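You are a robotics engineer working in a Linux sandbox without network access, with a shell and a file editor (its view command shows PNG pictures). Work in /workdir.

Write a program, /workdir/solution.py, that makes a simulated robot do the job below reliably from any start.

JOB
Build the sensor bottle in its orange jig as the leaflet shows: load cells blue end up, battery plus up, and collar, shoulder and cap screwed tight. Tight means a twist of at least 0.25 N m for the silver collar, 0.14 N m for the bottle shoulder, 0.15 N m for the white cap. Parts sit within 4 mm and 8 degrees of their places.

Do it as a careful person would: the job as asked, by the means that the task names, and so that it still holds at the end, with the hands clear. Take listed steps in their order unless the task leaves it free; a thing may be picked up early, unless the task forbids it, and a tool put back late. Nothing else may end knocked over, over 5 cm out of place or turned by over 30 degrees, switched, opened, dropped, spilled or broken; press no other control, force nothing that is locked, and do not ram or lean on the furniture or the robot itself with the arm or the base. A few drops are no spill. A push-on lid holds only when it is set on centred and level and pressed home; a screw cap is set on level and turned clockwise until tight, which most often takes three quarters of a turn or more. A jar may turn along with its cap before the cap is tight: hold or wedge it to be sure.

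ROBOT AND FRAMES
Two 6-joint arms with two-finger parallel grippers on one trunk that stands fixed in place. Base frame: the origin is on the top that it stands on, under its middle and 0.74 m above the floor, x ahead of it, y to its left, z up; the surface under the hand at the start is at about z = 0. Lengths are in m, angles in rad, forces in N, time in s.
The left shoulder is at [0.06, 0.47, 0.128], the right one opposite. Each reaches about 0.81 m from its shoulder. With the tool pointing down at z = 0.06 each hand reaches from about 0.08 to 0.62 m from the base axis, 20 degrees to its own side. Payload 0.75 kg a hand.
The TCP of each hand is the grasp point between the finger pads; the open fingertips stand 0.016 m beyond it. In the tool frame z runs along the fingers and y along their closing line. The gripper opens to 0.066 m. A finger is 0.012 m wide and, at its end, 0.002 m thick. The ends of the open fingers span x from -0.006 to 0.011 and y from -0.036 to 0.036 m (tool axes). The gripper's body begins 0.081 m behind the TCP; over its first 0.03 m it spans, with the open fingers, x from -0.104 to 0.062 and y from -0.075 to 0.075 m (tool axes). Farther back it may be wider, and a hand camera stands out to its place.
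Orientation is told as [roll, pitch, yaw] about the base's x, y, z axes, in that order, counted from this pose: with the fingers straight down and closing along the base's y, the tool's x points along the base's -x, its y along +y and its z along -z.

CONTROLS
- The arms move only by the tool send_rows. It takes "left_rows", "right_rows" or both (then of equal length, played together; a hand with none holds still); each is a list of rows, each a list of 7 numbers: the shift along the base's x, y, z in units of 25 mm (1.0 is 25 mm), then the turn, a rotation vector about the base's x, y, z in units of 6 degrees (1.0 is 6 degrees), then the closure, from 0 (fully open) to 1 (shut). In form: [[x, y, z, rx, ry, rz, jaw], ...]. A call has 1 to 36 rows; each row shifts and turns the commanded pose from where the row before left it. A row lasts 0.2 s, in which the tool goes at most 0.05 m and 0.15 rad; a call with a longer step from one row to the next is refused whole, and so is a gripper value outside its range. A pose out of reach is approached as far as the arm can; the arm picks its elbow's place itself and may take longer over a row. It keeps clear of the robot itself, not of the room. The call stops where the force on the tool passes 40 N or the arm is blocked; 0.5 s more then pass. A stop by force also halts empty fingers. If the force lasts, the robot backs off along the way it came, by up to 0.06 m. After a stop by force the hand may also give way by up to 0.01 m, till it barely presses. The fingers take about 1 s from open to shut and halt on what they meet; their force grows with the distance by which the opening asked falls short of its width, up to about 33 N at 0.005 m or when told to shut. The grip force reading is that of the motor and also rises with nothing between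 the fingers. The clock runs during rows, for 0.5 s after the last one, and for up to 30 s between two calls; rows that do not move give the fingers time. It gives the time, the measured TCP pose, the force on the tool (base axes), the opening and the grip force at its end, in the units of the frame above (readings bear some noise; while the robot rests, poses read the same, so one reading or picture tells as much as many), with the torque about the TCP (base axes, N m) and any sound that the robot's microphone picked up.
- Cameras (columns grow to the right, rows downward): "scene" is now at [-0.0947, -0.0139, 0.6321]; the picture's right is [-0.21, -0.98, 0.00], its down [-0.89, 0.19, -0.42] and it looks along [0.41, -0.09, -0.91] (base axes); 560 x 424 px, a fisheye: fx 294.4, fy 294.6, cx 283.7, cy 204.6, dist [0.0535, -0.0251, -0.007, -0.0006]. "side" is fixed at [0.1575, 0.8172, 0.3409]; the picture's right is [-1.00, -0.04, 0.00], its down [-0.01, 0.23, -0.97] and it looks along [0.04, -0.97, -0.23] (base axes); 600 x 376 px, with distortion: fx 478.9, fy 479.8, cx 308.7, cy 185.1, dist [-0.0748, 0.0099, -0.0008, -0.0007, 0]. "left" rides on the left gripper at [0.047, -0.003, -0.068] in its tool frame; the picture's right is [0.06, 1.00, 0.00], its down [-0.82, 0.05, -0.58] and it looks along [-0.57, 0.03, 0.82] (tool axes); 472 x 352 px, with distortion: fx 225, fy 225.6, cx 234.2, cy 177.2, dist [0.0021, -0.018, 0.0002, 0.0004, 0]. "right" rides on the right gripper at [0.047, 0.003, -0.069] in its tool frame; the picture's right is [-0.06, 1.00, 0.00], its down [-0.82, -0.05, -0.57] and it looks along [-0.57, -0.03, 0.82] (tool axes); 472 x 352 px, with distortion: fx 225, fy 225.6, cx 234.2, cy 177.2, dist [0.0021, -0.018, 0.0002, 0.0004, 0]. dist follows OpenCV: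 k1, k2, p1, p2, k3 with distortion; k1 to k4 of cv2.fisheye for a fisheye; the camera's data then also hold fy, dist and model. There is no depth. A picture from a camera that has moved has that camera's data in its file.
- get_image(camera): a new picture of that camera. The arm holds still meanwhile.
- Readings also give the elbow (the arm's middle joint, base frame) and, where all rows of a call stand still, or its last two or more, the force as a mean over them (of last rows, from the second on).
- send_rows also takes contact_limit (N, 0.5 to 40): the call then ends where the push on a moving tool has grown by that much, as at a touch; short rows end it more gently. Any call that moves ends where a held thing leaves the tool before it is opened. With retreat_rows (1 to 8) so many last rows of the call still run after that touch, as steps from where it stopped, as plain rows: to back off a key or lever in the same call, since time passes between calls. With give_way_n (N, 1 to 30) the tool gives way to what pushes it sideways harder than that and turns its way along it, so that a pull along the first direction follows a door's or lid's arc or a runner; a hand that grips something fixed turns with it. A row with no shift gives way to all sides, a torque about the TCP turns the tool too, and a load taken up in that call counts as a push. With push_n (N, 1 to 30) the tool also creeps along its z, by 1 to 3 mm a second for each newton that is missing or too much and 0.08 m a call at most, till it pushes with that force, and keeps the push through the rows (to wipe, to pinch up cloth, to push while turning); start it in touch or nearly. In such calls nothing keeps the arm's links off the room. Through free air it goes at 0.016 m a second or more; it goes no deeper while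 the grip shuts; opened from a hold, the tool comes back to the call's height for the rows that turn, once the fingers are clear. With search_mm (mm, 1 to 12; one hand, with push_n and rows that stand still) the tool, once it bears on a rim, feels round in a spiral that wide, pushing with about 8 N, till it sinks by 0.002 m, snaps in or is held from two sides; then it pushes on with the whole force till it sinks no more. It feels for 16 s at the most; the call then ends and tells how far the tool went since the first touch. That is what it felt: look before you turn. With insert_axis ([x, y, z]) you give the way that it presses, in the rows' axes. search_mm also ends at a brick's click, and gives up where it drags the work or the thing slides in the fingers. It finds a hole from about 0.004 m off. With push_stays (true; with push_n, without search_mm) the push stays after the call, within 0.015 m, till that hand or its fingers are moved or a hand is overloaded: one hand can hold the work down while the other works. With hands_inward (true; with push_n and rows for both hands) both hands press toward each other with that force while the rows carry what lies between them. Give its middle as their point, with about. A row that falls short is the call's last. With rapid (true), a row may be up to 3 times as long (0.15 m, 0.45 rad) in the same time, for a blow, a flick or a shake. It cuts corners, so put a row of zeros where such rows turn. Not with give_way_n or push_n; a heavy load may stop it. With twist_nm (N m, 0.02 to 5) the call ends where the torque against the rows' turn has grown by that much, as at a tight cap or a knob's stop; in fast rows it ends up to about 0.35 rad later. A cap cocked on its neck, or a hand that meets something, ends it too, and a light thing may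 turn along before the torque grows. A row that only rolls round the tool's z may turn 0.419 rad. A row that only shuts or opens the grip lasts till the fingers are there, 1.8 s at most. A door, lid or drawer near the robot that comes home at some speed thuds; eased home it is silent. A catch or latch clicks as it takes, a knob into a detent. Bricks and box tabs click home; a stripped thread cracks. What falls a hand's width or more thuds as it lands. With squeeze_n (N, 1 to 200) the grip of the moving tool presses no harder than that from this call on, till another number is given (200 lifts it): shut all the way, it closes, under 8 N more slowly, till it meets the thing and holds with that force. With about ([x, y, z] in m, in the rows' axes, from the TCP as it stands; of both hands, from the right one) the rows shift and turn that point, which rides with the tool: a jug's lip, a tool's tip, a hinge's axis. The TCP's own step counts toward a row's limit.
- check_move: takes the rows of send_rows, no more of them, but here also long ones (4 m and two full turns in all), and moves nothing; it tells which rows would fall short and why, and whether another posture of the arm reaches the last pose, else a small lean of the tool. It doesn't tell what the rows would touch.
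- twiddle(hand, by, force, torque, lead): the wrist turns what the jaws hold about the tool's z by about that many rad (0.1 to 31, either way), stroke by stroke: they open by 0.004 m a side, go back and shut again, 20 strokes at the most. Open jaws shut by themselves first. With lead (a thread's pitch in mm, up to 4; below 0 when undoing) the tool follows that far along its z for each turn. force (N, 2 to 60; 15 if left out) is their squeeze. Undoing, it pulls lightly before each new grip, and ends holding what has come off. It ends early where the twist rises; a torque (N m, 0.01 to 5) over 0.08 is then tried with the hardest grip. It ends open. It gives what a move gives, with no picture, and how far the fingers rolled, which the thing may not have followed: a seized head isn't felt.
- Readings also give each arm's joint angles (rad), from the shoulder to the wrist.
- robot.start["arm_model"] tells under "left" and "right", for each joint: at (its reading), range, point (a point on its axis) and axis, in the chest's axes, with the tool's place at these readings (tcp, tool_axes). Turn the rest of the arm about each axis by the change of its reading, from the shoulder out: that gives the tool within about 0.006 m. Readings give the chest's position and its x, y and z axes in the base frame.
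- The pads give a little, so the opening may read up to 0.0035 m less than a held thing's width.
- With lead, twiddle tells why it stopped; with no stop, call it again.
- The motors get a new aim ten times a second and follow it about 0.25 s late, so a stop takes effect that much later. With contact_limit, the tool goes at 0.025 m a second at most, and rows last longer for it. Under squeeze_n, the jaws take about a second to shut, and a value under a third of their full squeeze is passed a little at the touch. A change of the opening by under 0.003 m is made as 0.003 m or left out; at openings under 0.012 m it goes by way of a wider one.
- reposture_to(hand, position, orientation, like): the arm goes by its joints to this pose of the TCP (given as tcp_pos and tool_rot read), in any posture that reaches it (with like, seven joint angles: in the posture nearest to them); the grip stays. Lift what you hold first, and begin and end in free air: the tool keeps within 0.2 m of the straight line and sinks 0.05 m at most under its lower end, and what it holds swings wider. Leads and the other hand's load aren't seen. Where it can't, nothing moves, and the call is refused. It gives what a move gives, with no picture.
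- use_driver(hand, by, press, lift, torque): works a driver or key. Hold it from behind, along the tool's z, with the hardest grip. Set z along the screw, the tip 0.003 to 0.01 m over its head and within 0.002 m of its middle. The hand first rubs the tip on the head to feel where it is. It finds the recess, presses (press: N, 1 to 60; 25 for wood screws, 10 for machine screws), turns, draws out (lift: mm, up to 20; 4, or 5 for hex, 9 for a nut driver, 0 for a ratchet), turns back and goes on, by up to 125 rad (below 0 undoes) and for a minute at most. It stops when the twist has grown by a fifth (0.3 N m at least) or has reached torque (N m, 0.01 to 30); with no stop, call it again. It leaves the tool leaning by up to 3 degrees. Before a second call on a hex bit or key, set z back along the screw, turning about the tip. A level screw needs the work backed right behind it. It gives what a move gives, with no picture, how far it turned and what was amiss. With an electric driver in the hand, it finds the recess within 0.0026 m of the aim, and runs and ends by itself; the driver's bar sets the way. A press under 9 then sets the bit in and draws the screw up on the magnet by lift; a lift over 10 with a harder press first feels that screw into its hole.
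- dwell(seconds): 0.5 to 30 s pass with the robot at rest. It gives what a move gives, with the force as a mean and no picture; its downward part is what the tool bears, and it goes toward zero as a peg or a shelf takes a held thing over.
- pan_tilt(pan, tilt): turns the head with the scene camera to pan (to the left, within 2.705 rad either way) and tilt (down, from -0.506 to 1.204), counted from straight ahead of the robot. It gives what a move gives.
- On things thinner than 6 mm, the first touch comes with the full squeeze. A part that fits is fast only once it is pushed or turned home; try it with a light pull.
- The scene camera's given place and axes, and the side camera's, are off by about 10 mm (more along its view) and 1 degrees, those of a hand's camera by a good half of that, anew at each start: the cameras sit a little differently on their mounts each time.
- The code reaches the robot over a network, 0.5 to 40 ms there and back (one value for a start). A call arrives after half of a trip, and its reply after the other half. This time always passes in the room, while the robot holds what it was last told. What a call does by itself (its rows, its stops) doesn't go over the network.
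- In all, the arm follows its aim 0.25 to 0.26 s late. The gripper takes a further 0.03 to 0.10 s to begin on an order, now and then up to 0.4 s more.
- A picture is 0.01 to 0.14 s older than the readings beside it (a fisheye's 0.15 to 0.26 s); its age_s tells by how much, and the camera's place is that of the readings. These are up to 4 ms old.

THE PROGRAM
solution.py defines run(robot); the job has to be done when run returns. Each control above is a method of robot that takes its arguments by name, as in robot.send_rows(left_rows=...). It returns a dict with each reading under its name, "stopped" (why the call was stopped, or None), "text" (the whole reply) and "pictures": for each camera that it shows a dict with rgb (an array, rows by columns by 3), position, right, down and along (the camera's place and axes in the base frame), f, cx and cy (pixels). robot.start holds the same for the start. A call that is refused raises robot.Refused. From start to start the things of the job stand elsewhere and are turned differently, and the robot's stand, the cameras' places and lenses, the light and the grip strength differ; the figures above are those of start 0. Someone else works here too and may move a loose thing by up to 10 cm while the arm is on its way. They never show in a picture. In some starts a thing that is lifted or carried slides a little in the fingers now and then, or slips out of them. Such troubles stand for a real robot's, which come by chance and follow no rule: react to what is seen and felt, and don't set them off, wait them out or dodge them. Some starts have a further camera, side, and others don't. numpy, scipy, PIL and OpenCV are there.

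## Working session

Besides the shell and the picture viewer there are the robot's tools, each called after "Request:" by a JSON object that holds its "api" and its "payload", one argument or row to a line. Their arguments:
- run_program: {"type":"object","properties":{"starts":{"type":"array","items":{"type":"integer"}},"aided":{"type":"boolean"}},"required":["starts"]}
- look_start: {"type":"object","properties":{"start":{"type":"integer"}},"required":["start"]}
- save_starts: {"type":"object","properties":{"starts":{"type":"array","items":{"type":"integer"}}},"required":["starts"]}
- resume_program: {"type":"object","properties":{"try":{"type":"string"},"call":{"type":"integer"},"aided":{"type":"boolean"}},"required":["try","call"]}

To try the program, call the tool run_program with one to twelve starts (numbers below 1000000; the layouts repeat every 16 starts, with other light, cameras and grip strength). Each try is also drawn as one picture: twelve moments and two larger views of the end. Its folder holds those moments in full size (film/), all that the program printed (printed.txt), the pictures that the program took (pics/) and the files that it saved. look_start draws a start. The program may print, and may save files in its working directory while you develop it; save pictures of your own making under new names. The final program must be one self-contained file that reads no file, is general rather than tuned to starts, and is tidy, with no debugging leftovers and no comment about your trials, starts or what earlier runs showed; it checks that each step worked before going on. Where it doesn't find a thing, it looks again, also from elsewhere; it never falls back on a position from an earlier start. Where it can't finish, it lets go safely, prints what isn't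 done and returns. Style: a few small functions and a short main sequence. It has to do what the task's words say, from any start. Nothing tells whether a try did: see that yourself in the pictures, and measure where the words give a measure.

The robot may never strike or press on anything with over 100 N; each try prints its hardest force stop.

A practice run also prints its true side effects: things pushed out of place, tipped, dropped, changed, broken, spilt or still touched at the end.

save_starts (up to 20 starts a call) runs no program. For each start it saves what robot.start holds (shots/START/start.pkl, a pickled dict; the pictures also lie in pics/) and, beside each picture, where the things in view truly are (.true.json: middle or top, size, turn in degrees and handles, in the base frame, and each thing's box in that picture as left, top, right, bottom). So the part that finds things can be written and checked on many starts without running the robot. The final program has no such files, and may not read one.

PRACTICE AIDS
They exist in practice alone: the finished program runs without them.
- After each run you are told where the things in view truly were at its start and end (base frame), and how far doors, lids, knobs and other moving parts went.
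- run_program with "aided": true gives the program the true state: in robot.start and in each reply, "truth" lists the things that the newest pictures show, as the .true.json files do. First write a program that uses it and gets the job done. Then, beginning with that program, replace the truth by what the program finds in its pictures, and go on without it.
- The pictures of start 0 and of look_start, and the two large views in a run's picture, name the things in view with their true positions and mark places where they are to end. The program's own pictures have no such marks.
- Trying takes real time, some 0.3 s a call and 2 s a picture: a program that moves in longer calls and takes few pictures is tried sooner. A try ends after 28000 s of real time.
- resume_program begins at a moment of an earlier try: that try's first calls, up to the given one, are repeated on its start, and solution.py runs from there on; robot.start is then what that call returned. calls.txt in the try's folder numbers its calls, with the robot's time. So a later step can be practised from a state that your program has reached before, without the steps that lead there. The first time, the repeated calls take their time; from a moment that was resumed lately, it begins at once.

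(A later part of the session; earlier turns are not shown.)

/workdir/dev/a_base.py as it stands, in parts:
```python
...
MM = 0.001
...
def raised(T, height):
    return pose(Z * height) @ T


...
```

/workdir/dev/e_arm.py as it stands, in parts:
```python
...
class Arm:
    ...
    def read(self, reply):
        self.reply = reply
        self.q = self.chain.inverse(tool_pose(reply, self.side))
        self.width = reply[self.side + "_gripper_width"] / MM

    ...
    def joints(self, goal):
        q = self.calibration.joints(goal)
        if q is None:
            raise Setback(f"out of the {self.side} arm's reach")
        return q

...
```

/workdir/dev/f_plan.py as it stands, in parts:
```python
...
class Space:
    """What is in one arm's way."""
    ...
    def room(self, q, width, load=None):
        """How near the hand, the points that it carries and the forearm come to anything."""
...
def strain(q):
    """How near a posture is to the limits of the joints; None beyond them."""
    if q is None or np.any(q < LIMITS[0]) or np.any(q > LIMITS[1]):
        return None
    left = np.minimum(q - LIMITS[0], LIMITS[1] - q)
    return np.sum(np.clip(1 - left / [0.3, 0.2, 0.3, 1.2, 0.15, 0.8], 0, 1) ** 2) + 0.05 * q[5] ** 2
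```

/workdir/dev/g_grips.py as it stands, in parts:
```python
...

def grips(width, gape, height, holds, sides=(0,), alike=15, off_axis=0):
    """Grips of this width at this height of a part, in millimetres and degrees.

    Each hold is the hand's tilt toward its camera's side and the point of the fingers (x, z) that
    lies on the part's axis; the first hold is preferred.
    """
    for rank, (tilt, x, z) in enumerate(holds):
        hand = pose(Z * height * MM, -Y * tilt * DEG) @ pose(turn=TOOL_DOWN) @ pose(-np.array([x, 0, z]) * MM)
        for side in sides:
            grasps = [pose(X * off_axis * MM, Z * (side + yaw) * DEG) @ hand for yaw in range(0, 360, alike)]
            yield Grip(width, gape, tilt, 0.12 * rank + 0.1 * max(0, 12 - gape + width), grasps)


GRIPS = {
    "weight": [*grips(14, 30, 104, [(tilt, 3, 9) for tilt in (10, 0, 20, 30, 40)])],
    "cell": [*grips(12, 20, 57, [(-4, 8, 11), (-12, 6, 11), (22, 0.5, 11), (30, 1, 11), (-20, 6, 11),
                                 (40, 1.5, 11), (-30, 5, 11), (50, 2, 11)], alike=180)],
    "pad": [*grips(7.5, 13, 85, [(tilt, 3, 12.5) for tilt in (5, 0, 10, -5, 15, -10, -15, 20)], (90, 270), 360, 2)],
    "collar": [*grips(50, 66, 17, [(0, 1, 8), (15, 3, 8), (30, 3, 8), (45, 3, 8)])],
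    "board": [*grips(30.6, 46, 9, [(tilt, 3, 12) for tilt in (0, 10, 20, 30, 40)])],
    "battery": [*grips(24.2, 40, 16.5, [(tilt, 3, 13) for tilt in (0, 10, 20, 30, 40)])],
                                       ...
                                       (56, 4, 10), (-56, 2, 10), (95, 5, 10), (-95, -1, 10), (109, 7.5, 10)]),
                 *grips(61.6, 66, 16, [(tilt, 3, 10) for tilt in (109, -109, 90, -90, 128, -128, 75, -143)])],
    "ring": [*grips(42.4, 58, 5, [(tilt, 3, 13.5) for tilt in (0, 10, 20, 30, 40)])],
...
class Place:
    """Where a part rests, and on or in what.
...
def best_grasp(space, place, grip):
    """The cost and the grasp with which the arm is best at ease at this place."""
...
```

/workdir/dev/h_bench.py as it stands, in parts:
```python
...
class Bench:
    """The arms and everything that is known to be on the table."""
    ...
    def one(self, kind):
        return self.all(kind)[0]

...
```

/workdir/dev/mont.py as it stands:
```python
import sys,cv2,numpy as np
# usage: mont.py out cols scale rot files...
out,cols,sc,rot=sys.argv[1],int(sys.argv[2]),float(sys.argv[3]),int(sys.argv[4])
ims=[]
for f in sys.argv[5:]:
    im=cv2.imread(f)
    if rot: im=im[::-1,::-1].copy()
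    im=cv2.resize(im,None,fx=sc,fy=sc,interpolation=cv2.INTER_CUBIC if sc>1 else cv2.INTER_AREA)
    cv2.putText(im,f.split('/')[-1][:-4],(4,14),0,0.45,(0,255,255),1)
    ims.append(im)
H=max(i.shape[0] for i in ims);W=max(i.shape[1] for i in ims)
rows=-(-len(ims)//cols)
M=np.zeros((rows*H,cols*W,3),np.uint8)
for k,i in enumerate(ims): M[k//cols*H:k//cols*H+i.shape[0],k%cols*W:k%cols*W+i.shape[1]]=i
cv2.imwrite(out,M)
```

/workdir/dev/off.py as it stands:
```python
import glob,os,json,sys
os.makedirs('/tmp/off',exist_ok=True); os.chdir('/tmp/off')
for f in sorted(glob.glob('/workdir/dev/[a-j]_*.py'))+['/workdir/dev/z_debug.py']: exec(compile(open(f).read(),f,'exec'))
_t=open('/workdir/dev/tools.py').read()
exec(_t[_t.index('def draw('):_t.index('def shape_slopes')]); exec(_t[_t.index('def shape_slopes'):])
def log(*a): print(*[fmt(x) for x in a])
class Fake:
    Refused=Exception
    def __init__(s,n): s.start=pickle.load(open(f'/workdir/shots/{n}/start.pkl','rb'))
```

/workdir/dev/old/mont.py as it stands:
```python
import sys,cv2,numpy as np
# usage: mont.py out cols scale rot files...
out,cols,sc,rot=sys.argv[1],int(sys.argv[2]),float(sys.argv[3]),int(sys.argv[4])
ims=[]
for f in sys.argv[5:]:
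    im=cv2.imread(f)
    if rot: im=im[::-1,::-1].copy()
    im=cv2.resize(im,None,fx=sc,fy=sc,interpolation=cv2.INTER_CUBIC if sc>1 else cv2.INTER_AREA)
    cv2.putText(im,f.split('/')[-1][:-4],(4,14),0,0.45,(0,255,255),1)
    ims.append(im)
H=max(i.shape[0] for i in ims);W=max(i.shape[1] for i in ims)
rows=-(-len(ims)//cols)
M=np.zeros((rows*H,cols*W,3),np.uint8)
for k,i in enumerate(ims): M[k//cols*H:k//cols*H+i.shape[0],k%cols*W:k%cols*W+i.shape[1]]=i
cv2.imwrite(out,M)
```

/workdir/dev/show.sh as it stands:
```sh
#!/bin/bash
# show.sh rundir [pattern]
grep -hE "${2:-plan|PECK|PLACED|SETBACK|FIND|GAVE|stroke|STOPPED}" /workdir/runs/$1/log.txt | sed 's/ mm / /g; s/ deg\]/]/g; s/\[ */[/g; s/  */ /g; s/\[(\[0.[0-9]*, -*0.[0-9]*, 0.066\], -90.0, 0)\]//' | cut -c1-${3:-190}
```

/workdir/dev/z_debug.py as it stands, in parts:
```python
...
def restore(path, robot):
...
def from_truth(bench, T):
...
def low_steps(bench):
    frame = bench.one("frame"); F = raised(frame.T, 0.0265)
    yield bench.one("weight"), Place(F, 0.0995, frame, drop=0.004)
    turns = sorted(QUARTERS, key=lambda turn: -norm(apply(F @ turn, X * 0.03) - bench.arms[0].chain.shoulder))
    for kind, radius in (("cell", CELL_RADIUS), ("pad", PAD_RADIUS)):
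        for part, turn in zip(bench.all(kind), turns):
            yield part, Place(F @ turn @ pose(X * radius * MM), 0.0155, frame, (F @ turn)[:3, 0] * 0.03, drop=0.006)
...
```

```bash
cd /workdir; dev/show.sh 035_start1; echo; dev/show.sh 035_start4
```

```text
 27 plan weight 0.40 right w14 t10 -> direct
 81 PECK weight height 5.5 [[0.7 -0.3 5.5] [0.3 -0.1 -0.2]] [-2.0, -4.3, 0.8]
 90 PLACED weight [[-0.2 0.3 -0.1] [0.1 0.3 -0.1]] [([0.256, -0.02, 0.082], -69.0, 0)] 
 90 plan cell 2.26 right w12 t50 -> direct
 131 PECK cell height 7.3 [[0.3 1. 7.3] [0.3 0. -0.3]] [-0.2, -0.9, 4.4]
 138 PLACED cell [[-0.1 0.9 0.1] [0.8 0.1 0. ]] [([0.255, -0.037, 0.058], 90.0, 0)] 
 138 plan cell 0.89 left w12 t-4 -> direct
 174 PECK cell height 7.4 [[-0.9 -0.1 7.4] [-0.2 -0.1 -0. ]] [-2.6, 6.0, 0.6]
 182 PLACED cell [[0. 0. -0.] [0. 0. 0.]] [([0.271, -0.02, 0.058], 0.0, 0)] 
 182 plan cell 0.98 left w12 t-4 -> direct
 218 PECK cell height 6.6 [[0.2 0.4 6.6] [0. -0.1 0. ]] [-3.6, 11.2, -1.8]
 225 PLACED cell [[0. 0. 0.] [0. 0. -0.]] [([0.238, -0.021, 0.058], -179.0, 0)] [([0.255, -0.02, 0.066], -89.0, 0)]
 225 plan cell 1.07 left w12 t22 -> direct
 262 PECK cell height 6.5 [[-0.2 -0.6 6.5] [-0.5 -0.4 -0.4]] [2.1, -2.9, 2.1]
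 271 PLACED cell [[0.6 -1.6 0. ] [-1.7 -0.7 1.5]] [([0.255, -0.004, 0.058], -89.0, 0)] 
 271 plan pad 2.58 right w8 t20 -> direct
 304 PECK pad height 6.6 [[-2.1 -1.1 6.6] [-0.2 0.3 0. ]] [-0.8, -2.5, 0.2]
 312 PLACED pad [[0.4 -1.3 0.2] [-0.2 -0.6 0. ]] [([0.255, -0.046, 0.072], -90.0, 0)] 
 312 plan pad 1.89 left w8 t5 -> direct
 348 PECK pad height 7.5 [[-1.4 1.4 7.5] [-0. -0.2 -0.2]] [-4.2, 10.4, -1.3]
 358 PLACED pad [[0.2 1. 0. ] [0.7 -0.4 2.2]] [([0.281, -0.02, 0.072], 2.0, 0)] 
 358 plan pad 1.38 left w8 t5 -> direct
 400 PECK pad height 7.5 [[-0.7 0.3 7.5] [0.4 -0.1 -0.2]] [3.4, -10.0, 2.4]
 408 PLACED pad [[-0.2 0.9 0.2] [0.4 0.1 -0.4]] [([0.229, -0.019, 0.072], 180.0, 0)] [([0.255, -0.02, 0.066], -91.0, 0)]
 408 plan pad 1.68 left w8 t5 -> direct
 438 PECK pad height 14.5 [[-1.1 -0.9 14.5] [-0.9 -0.1 0.2]] [-1.6, 0.2, 9.7]
 460 PECK pad height 6.7 [[-0.4 -0.4 6.7] [-0.7 -0. -0.1]] [3.4, -5.6, 2.2]
 468 PLACED pad [[-2.4 1.6 -0.2] [0.4 0.5 -1.7]] [([0.255, 0.006, 0.072], 89.0, 0)] 
 468 plan collar 0.22 right w50 t0 -> direct
 507 PECK collar height 1.1 [[0.2 -0.3 1.1] [0.6 -0.3 0.1]] [-1.0, -2.0, 6.7]
 519 stroke collar [18 14 15 11 16 11 16 12 13 12 13 14] [255. -20. 122.5] [258.7 -19.7 148.2]
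 561 stroke collar [18 12 14 16 13 15 15 15 14 14 13 16 15 16 8 15 13 12 13 13 13 16 15] [255.1 -20.3 122. ] [254.4 -22.5 145.9]
 582 SETBACK the fingers do not hold the collar
 588 FIND collar [([0.255, -0.02, 0.135], -140.0, 0)]
 588 GAVE UP collar lost

 26 plan weight 0.40 right w14 t10 -> direct
 90 PECK weight height 6.5 [[1.6 2.4 6.5] [2. -1.3 -0.1]] [4.0, 6.2, 13.6]
 97 PLACED weight [[-0.1 -0.2 -0.4] [-0.4 0.4 0.5]] [([0.305, -0.07, 0.082], -69.0, 0)] 
 97 plan cell 1.08 right w12 t22 -> direct
 131 PECK cell height 7.1 [[-0.4 0.2 7.1] [0.4 -0.2 0.1]] [0.9, 1.2, 2.7]
 138 PLACED cell [[-0.2 0.6 -0.3] [0.8 0.1 -0.8]] [([0.305, -0.087, 0.058], 90.0, 0)] 
 138 plan cell 3.12 left w12 t-4 -> [275 63] up
 176 PECK cell height 9.3 [[-4.9 -0.9 9.3] [0.1 0.2 -0.2]] [-4.6, 5.1, 13.0]
 197 PECK cell height 9.0 [[0. -1.8 9. ] [-1.1 -0.6 0.5]] [0.9, -2.4, 13.2]
 204 PLACED cell [[2.9 2.4 -0. ] [2.5 -2.4 0.5]] [([0.244, 0.065, 0.014], 180.0, 109)] 
 204 plan cell 1.03 right w12 t-12 -> direct
 208 SETBACK the cell is not where it was
 212 FIND cell [([0.243, 0.064, 0.014], 180.0, 108)]
 212 GAVE UP cell lost
 212 plan cell 1.14 left w12 t22 -> direct
 245 PECK cell height 6.1 [[0.5 0. 6.1] [0. 0.1 -0.1]] [4.6, -17.9, 1.0]
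 253 PLACED cell [[1.6 -0.3 -0.1] [-0.1 -1. -0.5]] [([0.289, -0.071, 0.058], 0.0, 0)] 
 253 plan cell 1.05 left w12 t22 -> direct
 302 PECK cell height 5.8 [[-0.4 -1. 5.8] [-0.6 -0.1 0.1]] [2.1, -3.8, 1.8]
 309 PLACED cell [[0.3 -0.1 0. ] [0.4 -0.1 1. ]] [([0.305, -0.054, 0.058], -90.0, 0)] 
 309 plan pad 2.24 right w8 t15 -> direct
 350 PECK pad height 6.2 [[0.2 -0.3 6.2] [0.3 -0.4 -0.3]] [3.2, 4.5, 2.1]
 357 PLACED pad [[-0.4 -1.4 -0.3] [-0.1 0.1 -0.4]] [([0.305, -0.096, 0.072], -90.0, 0)] 
 357 plan pad 3.01 left w8 t20 -> direct
 396 PECK pad height 6.4 [[-0.3 0.2 6.4] [0. 0.1 0.3]] [-0.3, 1.1, 2.4]
 403 PLACED pad [[0.1 1.9 0.8] [1.3 -0.5 0.8]] [([0.33, -0.07, 0.072], 0.0, 0)] 
 403 plan pad 1.81 left w8 t10 -> direct
 432 PECK pad height 6.7 [[-0.3 -0.1 6.7] [0.5 0.4 -0.2]] [6.2, -15.7, 2.6]
 439 PLACED pad [[-1. 0.5 0.2] [0.5 0.2 -0.5]] [([0.279, -0.07, 0.072], 180.0, 0)] 
 439 plan pad 2.22 left w8 t10 -> direct
 470 PECK pad height 15.6 [[1. -1.2 15.6] [-1. -0.5 -0.1]] [2.1, -5.9, 16.2]
 482 PECK pad height 14.1 [[2.1 -1. 14.1] [-0.5 -0.6 0.6]] [-4.6, 10.8, 7.8]
 492 PECK pad height 15.9 [[2.9 -0.5 15.9] [-0.9 -0.6 0.2]] [0.2, 3.4, 9.8]
 513 PECK pad height 5.1 [[-0.4 0.2 5.1] [-0.3 0.2 -0.4]] [6.2, -14.4, 1.9]
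 522 PLACED pad [[-0.9 0.4 0.5] [0.1 0.4 -0.8]] [([0.305, -0.044, 0.072], 89.0, 0)] 
 522 plan collar 0.34 right w50 t0 -> direct
 564 PECK collar height 0.3 [[0.8 0.5 0.3] [1.4 -1.1 -0. ]] [3.6, 5.5, 14.7]
 577 stroke collar [13 8 10 10 14 14 17 15 11 15 11 12 11] [305. -70. 122.5] [304.7 -71.1 146.4]
 621 stroke collar [13 14 11 9 8 14 12 11 12 9 12 13 9 14 11 11 11 13 16 8 7 12 15] [305.4 -70.7 122.3] [304.4 -71.8 144.5]
 661 stroke collar [11 12 13 9 12 7 14 11 10 12 12 12 12 9 12 12 12 13 12 13 10 13 13] [305. -71.1 120.5] [303.2 -72.3 144.8]
 702 stroke collar [10 11 13 13 9 13 11 11 10 9 14 12 16 12 8 9 11 9 12 20 18 53] [304.8 -71. 119.1] [304.7 -71.8 143. ]
 711 PLACED collar [[0.1 -1. -6.1] [0. -0.3 -0.4]] [([0.305, -0.07, 0.131], 66.0, 0)] [([0.305, -0.07, 0.066], -91.0, 0)]
 711 SETBACK no way to bring the board to its place
 715 FIND board [([0.109, -0.338, 0.007], 53.0, 0)]
 715 SETBACK no way to bring the board to its place
 716 FIND board [([0.109, -0.338, 0.007], 53.0, 0)]
 716 SETBACK no way to bring the board to its place
 716 GAVE UP board no way to bring the board to its place
```

```bash
cd /workdir; awk '$1>=560' runs/035_start1/log.txt | cut -c1-200; awk '$1>=138 && $1<=208' runs/035_start4/log.txt | cut -c1-200; ls runs/035_start1/ov | tail -4; python dev/mont.py /tmp/m.png 3 0.55 0 $(ls runs/035_start1/ov/* | tail -1) $(ls runs/035_start1/pics/*right.png | tail -1) runs/035_start4/ov/01{5,6,7,8}*.jpg runs/035_start4/ov/0204.jpg; ls runs/035_start4/ov/01{5,6,7,8}*.jpg
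```

```text
      [[-2.8 -6.5 -0. ] mm [-0.2 -0.5 -0.3] deg] 0.91 
      [[ -6.   -2.7 -11.6] mm [-0.1  0.4 -1. ] deg] 0.82 
      [[-2.7 -6.5 -0. ] mm [-0.2 -0.7 -0.3] deg] 0.82 
      [[-2.8 -6.5 -0.1] mm [-0.3 -0.5 -0.2] deg] 0.94 
      [[-2.8 -6.5 -0.1] mm [-0.2 -0.6 -0.3] deg] 0.98
      [[-0.4  0.6 -1.1] mm [-0.1  0.3  0.2] deg] 0.98 
      [[-0.4  0.6 -1.1] mm [-0.1  0.2  0.1] deg] 0.96 
      [[-0.5  0.6 -1.1] mm [-0.1  0.4  0.1] deg] 0.99 
      [[-0.8  0.1 -0.6] mm [-0.3  0.9 -0.4] deg] 0.74 
      [[-0.5  0.6 -1.1] mm [-0.1  0.3  0.1] deg] 0.84
 561 stroke collar [18 12 14 16 13 15 15 15 14 14 13 16 15 16  8 15 13 12 13 13 13 16 15] [255.1 -20.3 122. ] [254.4 -22.5 145.9]
 571 see collar [[-0.6 -0.3 -1.9] mm [-0.  -0.2 -0. ] deg] 0.64/337
 581 lowered -1.81 [[0.5 0.5 1.8] mm [ 0.2 -0.  -0.4] deg]
 582 gripped 59.90
 582 SETBACK the fingers do not hold the collar
 588 FIND collar [([0.255, -0.02, 0.135], -140.0, 0)]
 588 GAVE UP collar lost
 138 see cell [[-0.2  0.6 -0.3] mm [ 0.8  0.1 -0.8] deg] 1.00/90
 138 PLACED cell [[-0.2  0.6 -0.3] mm [ 0.8  0.1 -0.8] deg] [([0.305, -0.087, 0.058], 90.0, 0)] [([0.305, -0.071, 0.066], -90.0, 0)]
 138 === checkpoint 1cell real 143 s
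 138 plan cell 3.12 left w12 t-4 -> [275  63] up
 142 see cell [[-0.6  0.4  0.3] mm [-0.9  1.3 -0.1] deg] 0.85/44
 144 see cell [[0.4 0.2 0.4] mm [ 0.2 -0.7  0. ] deg] 0.83/50
 150 lowered 0.50 [[-0.1 -0.4 -0.5] mm [ 0.3 -0.4 -0.2] deg]
 151 gripped 11.20
 153 see cell [[-1.5  1.2 -0.3] mm [0.8 2.  0.7] deg] 0.84/85
 155 see cell [[ 1.3 -0.3  0.2] mm [-0.3 -1.3  0. ] deg] 0.81/82
 158 see rack [[-0.2  1.  -0.3] mm [ 0.2 -0.2  0.1] deg] cell [[-2.9  0.5 -0.1] mm [0.4 2.9 0.1] deg] 1.00/149 0.85/87
 168 mouth [[ 0.3 -0.8 14.2] mm [0.4 1.8 0.1] deg]
 176 PECK cell height 9.3 [[-4.9 -0.9  9.3] mm [ 0.1  0.2 -0.2] deg] [-4.6, 5.1, 13.0]
 180 see rack [[-0.4  0.9 -0.3] mm [ 0.2 -0.2  0.1] deg] cell [[ 3.4  0.4 -0.5] mm [ 0.4 -2.9  0.1] deg] 0.99/278 0.70/61
 190 mouth [[ 0.3  0.8 15.4] mm [-0.2 -0.2  0.3] deg]
 197 PECK cell height 9.0 [[ 0.  -1.8  9. ] mm [-1.1 -0.6  0.5] deg] [0.9, -2.4, 13.2]
 204 see cell [[ 2.9  2.4 -0. ] mm [ 2.5 -2.4  0.5] deg] 0.12/17
 204 PLACED cell [[ 2.9  2.4 -0. ] mm [ 2.5 -2.4  0.5] deg] [([0.244, 0.065, 0.014], 180.0, 109)] [([0.305, -0.071, 0.066], -90.0, 0)]
 204 plan cell 1.03 right w12 t-12 -> direct
 208 see cell [[0.2 8.7 0. ] mm [ 1.8 -0.8 -3.7] deg] 0.11/14
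 208 SETBACK the cell is not where it was
0484.jpg
0489.jpg
0528.jpg
0571.jpg
runs/035_start4/ov/0153.jpg
runs/035_start4/ov/0155.jpg
runs/035_start4/ov/0158.jpg
runs/035_start4/ov/0180.jpg[ WARN:0@0.033] global loadsave.cpp:275 findDecoder imread_('runs/035_start4/ov/016*.jpg'): can't open/read file: check file path/integrity
Traceback (most recent call last):
  File "/workdir/dev/mont.py", line 8, in <module>
    im=cv2.resize(im,None,fx=sc,fy=sc,interpolation=cv2.INTER_CUBIC if sc>1 else cv2.INTER_AREA)
cv2.error: OpenCV(4.12.0) /io/opencv/modules/imgproc/src/resize.cpp:4208: error: (-215:Assertion failed) !ssize.empty() in function 'resize'

ls: cannot access 'runs/035_start4/ov/016*.jpg': No such file or directory
ls: cannot access 'runs/035_start4/ov/017*.jpg': No such file or directory
```

View /tmp/m.png

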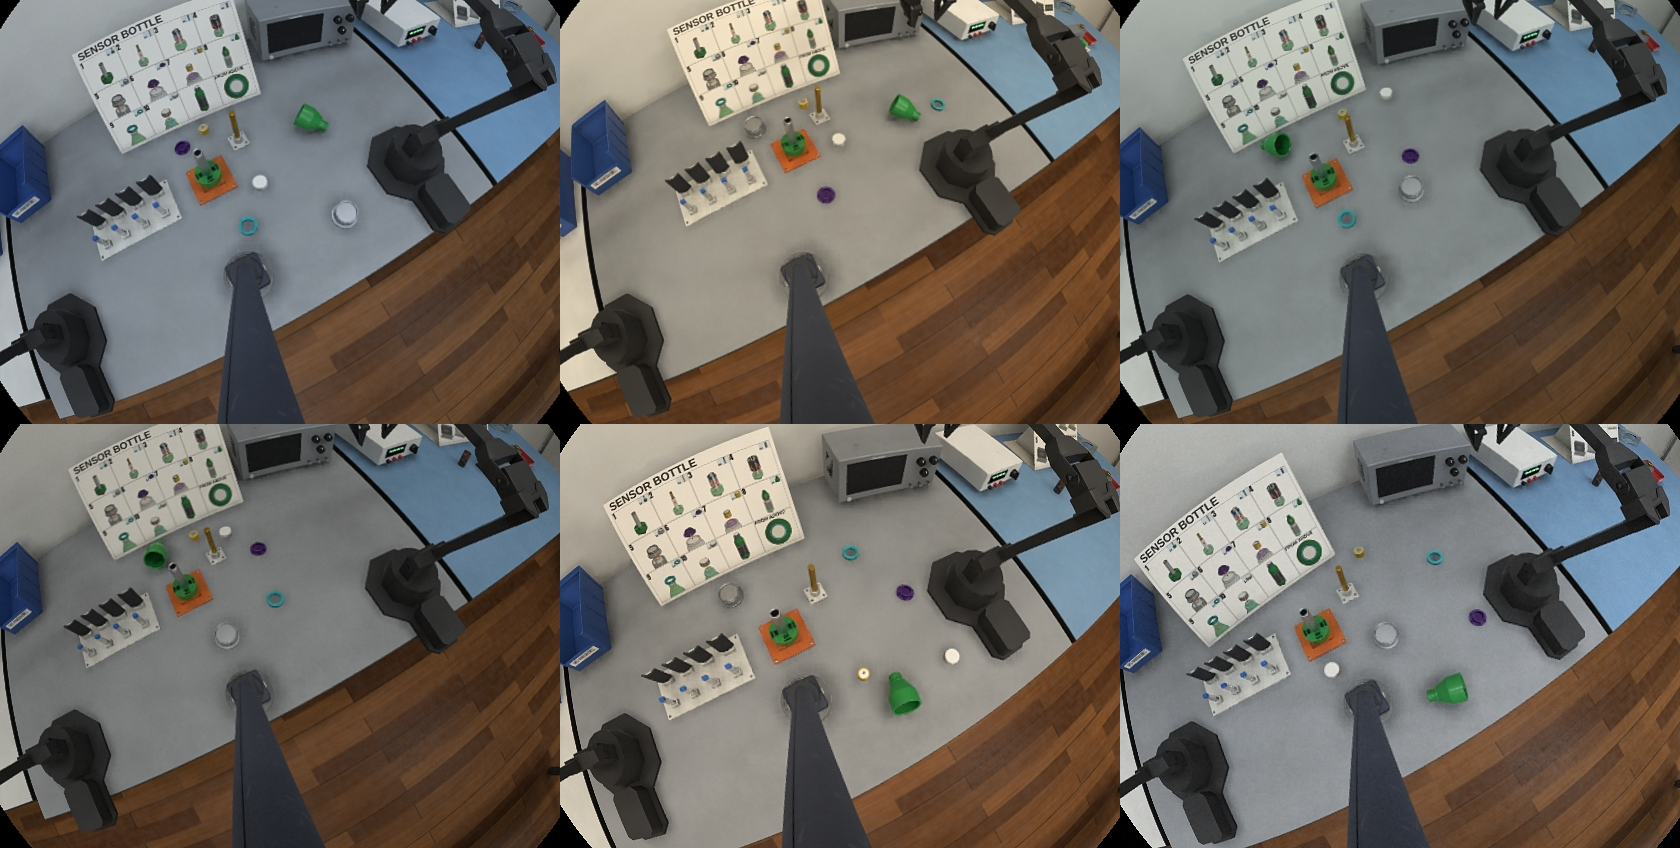

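```bash
cd /workdir; python - <<'E'
import cv2,numpy as np
ims=[cv2.imread(f'runs/035_start4/ov/{n}.jpg')[200:640,280:680] for n in ('0153','0155','0158','0180')]
cv2.imwrite('/tmp/m.png',np.hstack(ims))
E
```

```text
(no output)
```

View /tmp/m.png

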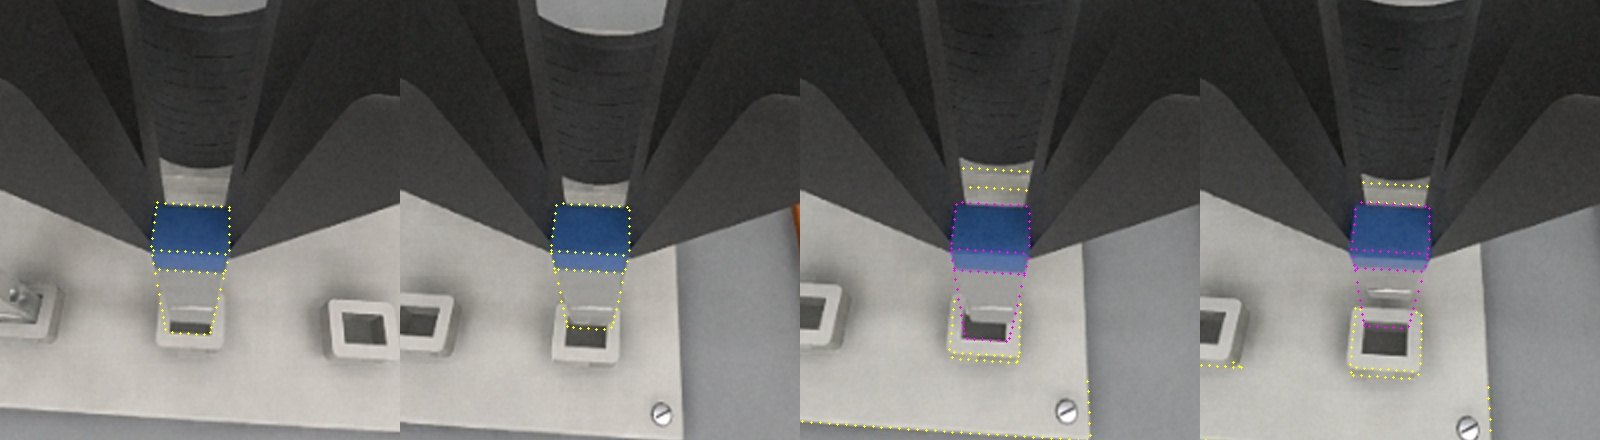

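```bash
cd /workdir; cat > /tmp/h.py <<'E'
exec(open('/workdir/dev/off.py').read())
bench=restore('/workdir/runs/035_start4/state_9collar.pkl',None)
part=bench.one('board'); F=bench.one('frame').T; bench.one('collar').T=raised(F,0.1176)
target=Place(raised(F, 0.1416), 0.005, bench.one('collar'))
np.set_printoptions(precision=2)
for arm in bench.arms:
    sp=Space(bench,arm,[part,*bench.arms])
    for g in GRIPS['board']:
        qs=[arm.calibration.joints(part.T@x,2) for x in g.grasps]
        ok=[q for q in qs if strain(q) is not None]
        print(arm.side,g.tilt,'src',best_grasp(sp,part.place,g)[0],len(ok),[round(sp.room(q,g.gape)/MM) for q in ok],'dst',best_grasp(sp,target,g)[0], qs[0])
E
python /tmp/h.py
```

```text
left 0 src inf 0 [] dst inf None
left 10 src inf 0 [] dst inf None
left 20 src inf 0 [] dst inf None
left 30 src inf 0 [] dst inf None
left 40 src inf 0 [] dst inf None
right 0 src inf 0 [] dst inf [ 1.13 -0.43  2.77  0.01  0.84  1.13]
right 10 src 2.141348845572619 9 [-6, -3, -1, -4, -5, -4, -6, 4, -4] dst inf [ 1.38 -0.47  2.8  -0.24  0.83  1.55]
right 20 src 1.8695731749655875 9 [-2, -1, 3, 3, 0, 1, 3, 3, -1] dst inf [ 1.64 -0.44  2.83 -0.47  0.88  1.98]
right 30 src 1.8281282115225697 9 [-3, -2, 3, 3, 3, 3, 3, 3, 3] dst inf [ 1.88 -0.33  2.83 -0.63  0.97  2.35]
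right 40 src 1.965631790871779 9 [-5, -7, -5, -7, 2, 2, 2, 2, 0] dst inf [ 2.07 -0.17  2.81 -0.71  1.06  2.62]
```

```bash
cd /workdir/dev; python - <<'E'
s=open('g_grips.py').read()
s=s.replace("sides=(0,), alike=15, off_axis=0):\n    \"\"\"Grips","sides=(0,), alike=15, off_axis=0, cost=0):\n    \"\"\"Grips")
s=s.replace("0.12 * rank + 0.1 * max(0, 12 - gape + width)","cost + 0.12 * rank")
s=s.replace("(109, -109, 90, -90, 128, -128, 75, -143)])]","(109, -109, 90, -90, 128, -128, 75, -143)], cost=0.7)]")
s=s.replace('grips(50, 66, 17,','grips(50, 66, 20,').replace('grips(30.6, 46, 9,','grips(30.6, 39, 10,')
open('g_grips.py','w').write(s)
E
cd ..; cat > /tmp/h.py <<'E'
exec(open('/workdir/dev/off.py').read())
for n in map(int,sys.argv[1:]):
    bench=Bench(Fake(n)); T=json.load(open(glob.glob(f'/workdir/shots/{n}/pics/*scene.true.json')[0]))
    from_truth(bench,T); print('LAYOUT',n)
    for part,target in low_steps(bench):
        if part.kind!='weight':
            out=[]
            for arm in bench.arms:
                sp=Space(bench,arm,[part,*bench.arms]); res=[]
                for g in GRIPS[part.kind]:
                    a=best_grasp(sp,part.place,g)[0]; b=best_grasp(sp,target,g)[0] if a<np.inf else np.inf
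                    res.append((g.cost+a+b,g.tilt,a,b))
                r=min(res); out.append('%s %.1f t%d (%.1f+%.1f)'%(arm.side[0],*r) if r[0]<np.inf else '-')
            print('  ',part.kind,np.round(target.T[:2,0]).astype(int),*out,end=';')
            if target.T[1,0]>0.5: print()
        part.place,part.T=target,target.T
E
python /tmp/h.py 3 4 5 > /tmp/a.txt & python /tmp/h.py 2 10 14 12 9; wait; cat /tmp/a.txt
```

```text
LAYOUT 2
   cell [ 0 -1] l 0.4 t-4 (0.1+0.3) -;   cell [1 0] l 0.5 t-4 (0.1+0.4) -;   cell [-1  0] l 0.6 t-4 (0.1+0.5) -;   cell [0 1] l 1.0 t-12 (0.1+0.8) -;
   pad [ 0 -1] l 0.8 t5 (0.1+0.7) -;   pad [1 0] l 1.1 t5 (0.4+0.7) -;   pad [-1  0] l 0.8 t5 (0.1+0.6) -;   pad [0 1] l 1.1 t5 (0.3+0.8) -;
LAYOUT 10
   cell [ 0 -1] l 0.7 t-4 (0.1+0.6) -;   cell [1 0] l 0.5 t-4 (0.1+0.4) -;   cell [-1  0] l 0.6 t-4 (0.1+0.5) -;   cell [0 1] l 0.7 t22 (0.2+0.3) -;
   pad [ 0 -1] l 0.8 t5 (0.1+0.7) -;   pad [1 0] l 1.1 t5 (0.4+0.7) -;   pad [-1  0] l 0.8 t5 (0.1+0.7) -;   pad [0 1] l 1.1 t5 (0.1+1.0) -;
LAYOUT 14
   cell [ 0 -1] l 0.9 t-4 (0.1+0.8) -;   cell [1 0] l 0.5 t-4 (0.1+0.4) -;   cell [-1  0] l 0.9 t-4 (0.1+0.8) -;   cell [0 1] l 0.8 t22 (0.3+0.3) -;
   pad [ 0 -1] l 1.0 t5 (0.1+0.9) r 1.3 t15 (0.1+0.8);   pad [1 0] l 1.7 t5 (1.1+0.6) -;   pad [-1  0] l 0.7 t5 (0.1+0.6) -;   pad [0 1] l 1.0 t5 (0.1+0.9) -;
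LAYOUT 12
   cell [ 0 -1] l 0.4 t-4 (0.1+0.3) -;   cell [1 0] l 0.5 t-4 (0.1+0.4) -;   cell [-1  0] l 0.6 t-4 (0.1+0.5) -;   cell [0 1] l 0.9 t22 (0.4+0.3) -;
   pad [ 0 -1] l 0.8 t5 (0.1+0.7) -;   pad [1 0] l 1.2 t5 (0.5+0.7) -;   pad [-1  0] l 0.7 t5 (0.1+0.6) -;   pad [0 1] l 1.0 t5 (0.1+0.9) -;
LAYOUT 9
   cell [ 0 -1] - r 1.8 t40 (0.8+0.4);   cell [1 0] l 0.5 t-4 (0.1+0.4) -;   cell [-1  0] l 0.6 t-4 (0.1+0.5) -;   cell [0 1] l 0.8 t22 (0.3+0.3) -;
   pad [ 0 -1] l 1.6 t10 (0.1+1.3) r 1.5 t15 (0.2+0.8);   pad [1 0] l 1.5 t5 (0.8+0.7) -;   pad [-1  0] l 0.7 t5 (0.1+0.6) -;   pad [0 1] l 1.0 t5 (0.1+0.9) -;
LAYOUT 3
   cell [ 0 -1] - r 0.7 t22 (0.2+0.3);   cell [1 0] - r 0.6 t-12 (0.3+0.3);   cell [-1  0] - -;   cell [0 1] l 0.7 t22 (0.1+0.3) -;
   pad [ 0 -1] - r 1.2 t5 (0.1+1.1);   pad [1 0] - r 2.0 t15 (0.2+1.3);   pad [-1  0] l 2.4 t20 (0.1+1.4) -;   pad [0 1] - -;
LAYOUT 4
   cell [ 0 -1] - r 0.7 t22 (0.1+0.3);   cell [1 0] - -;   cell [-1  0] l 0.7 t22 (0.1+0.3) -;   cell [0 1] l 0.6 t22 (0.1+0.3) -;
   pad [ 0 -1] - r 1.5 t15 (0.1+0.9);   pad [1 0] l 2.4 t20 (0.7+0.9) -;   pad [-1  0] l 1.1 t10 (0.1+0.8) -;   pad [0 1] l 1.6 t10 (0.4+0.9) -;
LAYOUT 5
   cell [ 0 -1] - r 0.7 t22 (0.2+0.3);   cell [1 0] - r 3.4 t50 (0.9+1.6);   cell [-1  0] l 0.6 t-12 (0.1+0.4) -;   cell [0 1] l 0.7 t22 (0.2+0.3) -;
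   pad [ 0 -1] - r 1.2 t10 (0.1+0.9);   pad [1 0] l 2.0 t15 (0.8+0.7) r 2.7 t20 (0.4+1.4);   pad [-1  0] l 0.8 t5 (0.1+0.8) -;   pad [0 1] l 1.1 t0 (0.1+0.9) -;
```

```bash
cd /workdir; cat > /tmp/h.py <<'E'
exec(open('/workdir/dev/off.py').read())
for n in map(int,sys.argv[1:]):
    bench=Bench(Fake(n)); T=json.load(open(glob.glob(f'/workdir/shots/{n}/pics/*scene.true.json')[0]))
    from_truth(bench,T); print('LAYOUT',n)
    steps=list(low_steps(bench)); part,target=steps[0]; part.place,part.T=target,target.T
    for kind in ('cell','pad'):
        S=[s for s in steps if s[0].kind==kind]
        print('   slots',[np.round(t.T[:2,0]).astype(int) for _,t in S])
        for part,_ in S:
            sps=[Space(bench,arm,[part,*bench.arms]) for arm in bench.arms]; ease=cache(best_grasp); out=[]
            for _,target in S:
                r=min((g.cost+ease(sp,part.place,g)[0]+ease(sp,target,g)[0],sp.arm.side[0],g.tilt) for sp in sps for g in GRIPS[kind])
                out.append('%4.1f %s%-3d'%r if r[0]<np.inf else '    -    ')
            print('  ',kind,*out)
        for part,target in S: part.place,part.T=target,target.T
E
python /tmp/h.py 3 > /tmp/a.txt & python /tmp/h.py 4 5; wait; cat /tmp/a.txt
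```

```text
LAYOUT 4
   slots [array([ 0, -1]), array([1, 0]), array([-1,  0]), array([0, 1])]
   cell  0.7 r22   0.6 r-12  0.7 l22   0.6 r-12
   cell  2.8 r50      -      0.7 l22   0.7 l22 
   cell     -         -      0.7 l22   0.7 l22 
   cell     -         -      0.7 l22   0.6 l22 
   slots [array([ 0, -1]), array([1, 0]), array([-1,  0]), array([0, 1])]
   pad  1.5 r15   1.9 r15   1.1 l10   1.3 r15 
   pad     -      2.4 l20   1.1 l10   1.5 l-10
   pad     -      2.4 l20   1.1 l10   1.6 l-10
   pad     -      2.3 l20   1.1 l10   1.6 l10 
LAYOUT 5
   slots [array([ 0, -1]), array([1, 0]), array([-1,  0]), array([0, 1])]
   cell  0.7 r22   0.6 r-4   0.6 l-12  0.5 r-4 
   cell  2.3 r50   3.4 r50   0.6 l-12  0.7 l22 
   cell     -         -      0.6 l-12  0.7 l22 
   cell     -         -      0.6 l-12  0.7 l22 
   slots [array([ 0, -1]), array([1, 0]), array([-1,  0]), array([0, 1])]
   pad  1.2 r10   1.7 r10   0.8 l5    0.9 r10 
   pad  2.2 r20   2.0 l15   0.8 l5    1.1 l0  
   pad     -      1.9 l15   0.8 l5    1.1 l0  
   pad     -      1.8 l15   0.9 l5    1.1 l0  
LAYOUT 3
   slots [array([ 0, -1]), array([1, 0]), array([-1,  0]), array([0, 1])]
   cell  0.7 r22   0.5 r-4   0.6 r-4   0.4 r-4 
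   cell  0.7 r22   0.6 r-12  0.7 r22   0.6 r-12
   cell     -         -         -      0.7 l22 
   cell     -         -         -      0.7 l22 
   slots [array([ 0, -1]), array([1, 0]), array([-1,  0]), array([0, 1])]
   pad  1.2 r5    1.2 r5    0.8 r5    0.9 r5  
   pad  1.7 r15   2.0 r15   1.3 r15   1.4 r15 
   pad     -         -      2.4 l20      -    
   pad     -         -      2.4 l20      -    
```

```bash
cd /workdir; awk '$1>=138 && $1<=182' runs/035_start1/log.txt | grep -v '^  *\[' | cut -c1-200; ls runs/035_start1/ov | awk -F. '$1>138 && $1<183' | tr '\n' ' '; python - <<'E'
import cv2,numpy as np,glob
fs=sorted(glob.glob('runs/035_start1/ov/*.jpg')); g=lambda a,b:[f for f in fs if a<=int(f[-8:-4])<=b]
ims=[cv2.imread(f)[150:700,280:680] for f in g(138,182)[-2:]+g(313,358)[-2:]]
cv2.imwrite('/tmp/m.png',np.hstack(ims))
E
```

```text
 138 see cell [[-0.1  0.9  0.1] mm [0.8 0.1 0. ] deg] 0.95/109
 138 PLACED cell [[-0.1  0.9  0.1] mm [0.8 0.1 0. ] deg] [([0.255, -0.037, 0.058], 90.0, 0)] [([0.255, -0.02, 0.066], -90.0, 0)]
 138 === checkpoint 1cell real 147 s
 138 plan cell 0.89 left w12 t-4 -> direct
 142 see cell [[-0.3  3.3  0.1] mm [0.9 0.1 0.4] deg] 0.84/37
 144 see cell [[ 0.7 -2.1  0. ] mm [-1.9 -0.5 -0.6] deg] 0.83/43
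 149 lowered 0.52 [[ 0.7 -0.6 -0.5] mm [-0.4 -0.1 -0.4] deg]
 150 gripped 11.30
 152 see cell [[-3.3  1.4 -0.1] mm [ 0.8  3.2 -0.1] deg] 0.89/75
 154 see cell [[ 0.8 -0.1  0.1] mm [-0.1 -0.8 -0.1] deg] 1.00/51
 157 see frame [[0.1 0.6 0.7] mm [-0.2  0.  -0. ] deg] cell [[-0.1  0.   0. ] mm [ 0. -0. -0.] deg] 0.72/233 0.86/24
 165 mouth [[ 0.1 -0.1 15.3] mm [-0.3 -0.1  0.2] deg]
 174 PECK cell height 7.4 [[-0.9 -0.1  7.4] mm [-0.2 -0.1 -0. ] deg] [-2.6, 6.0, 0.6]
 182 see cell [[0. 0. 0.] mm [0. 0. 0.] deg] 0.00/0
 182 PLACED cell [[ 0.  0. -0.] mm [0. 0. 0.] deg] [([0.271, -0.02, 0.058], 0.0, 0)] [([0.255, -0.02, 0.066], -90.0, 0)]
 182 === checkpoint 2cell real 179 s
 182 plan cell 0.98 left w12 t-4 -> direct
0142.jpg 0144.jpg 0152.jpg 0154.jpg 0157.jpg 0182.jpg 
```

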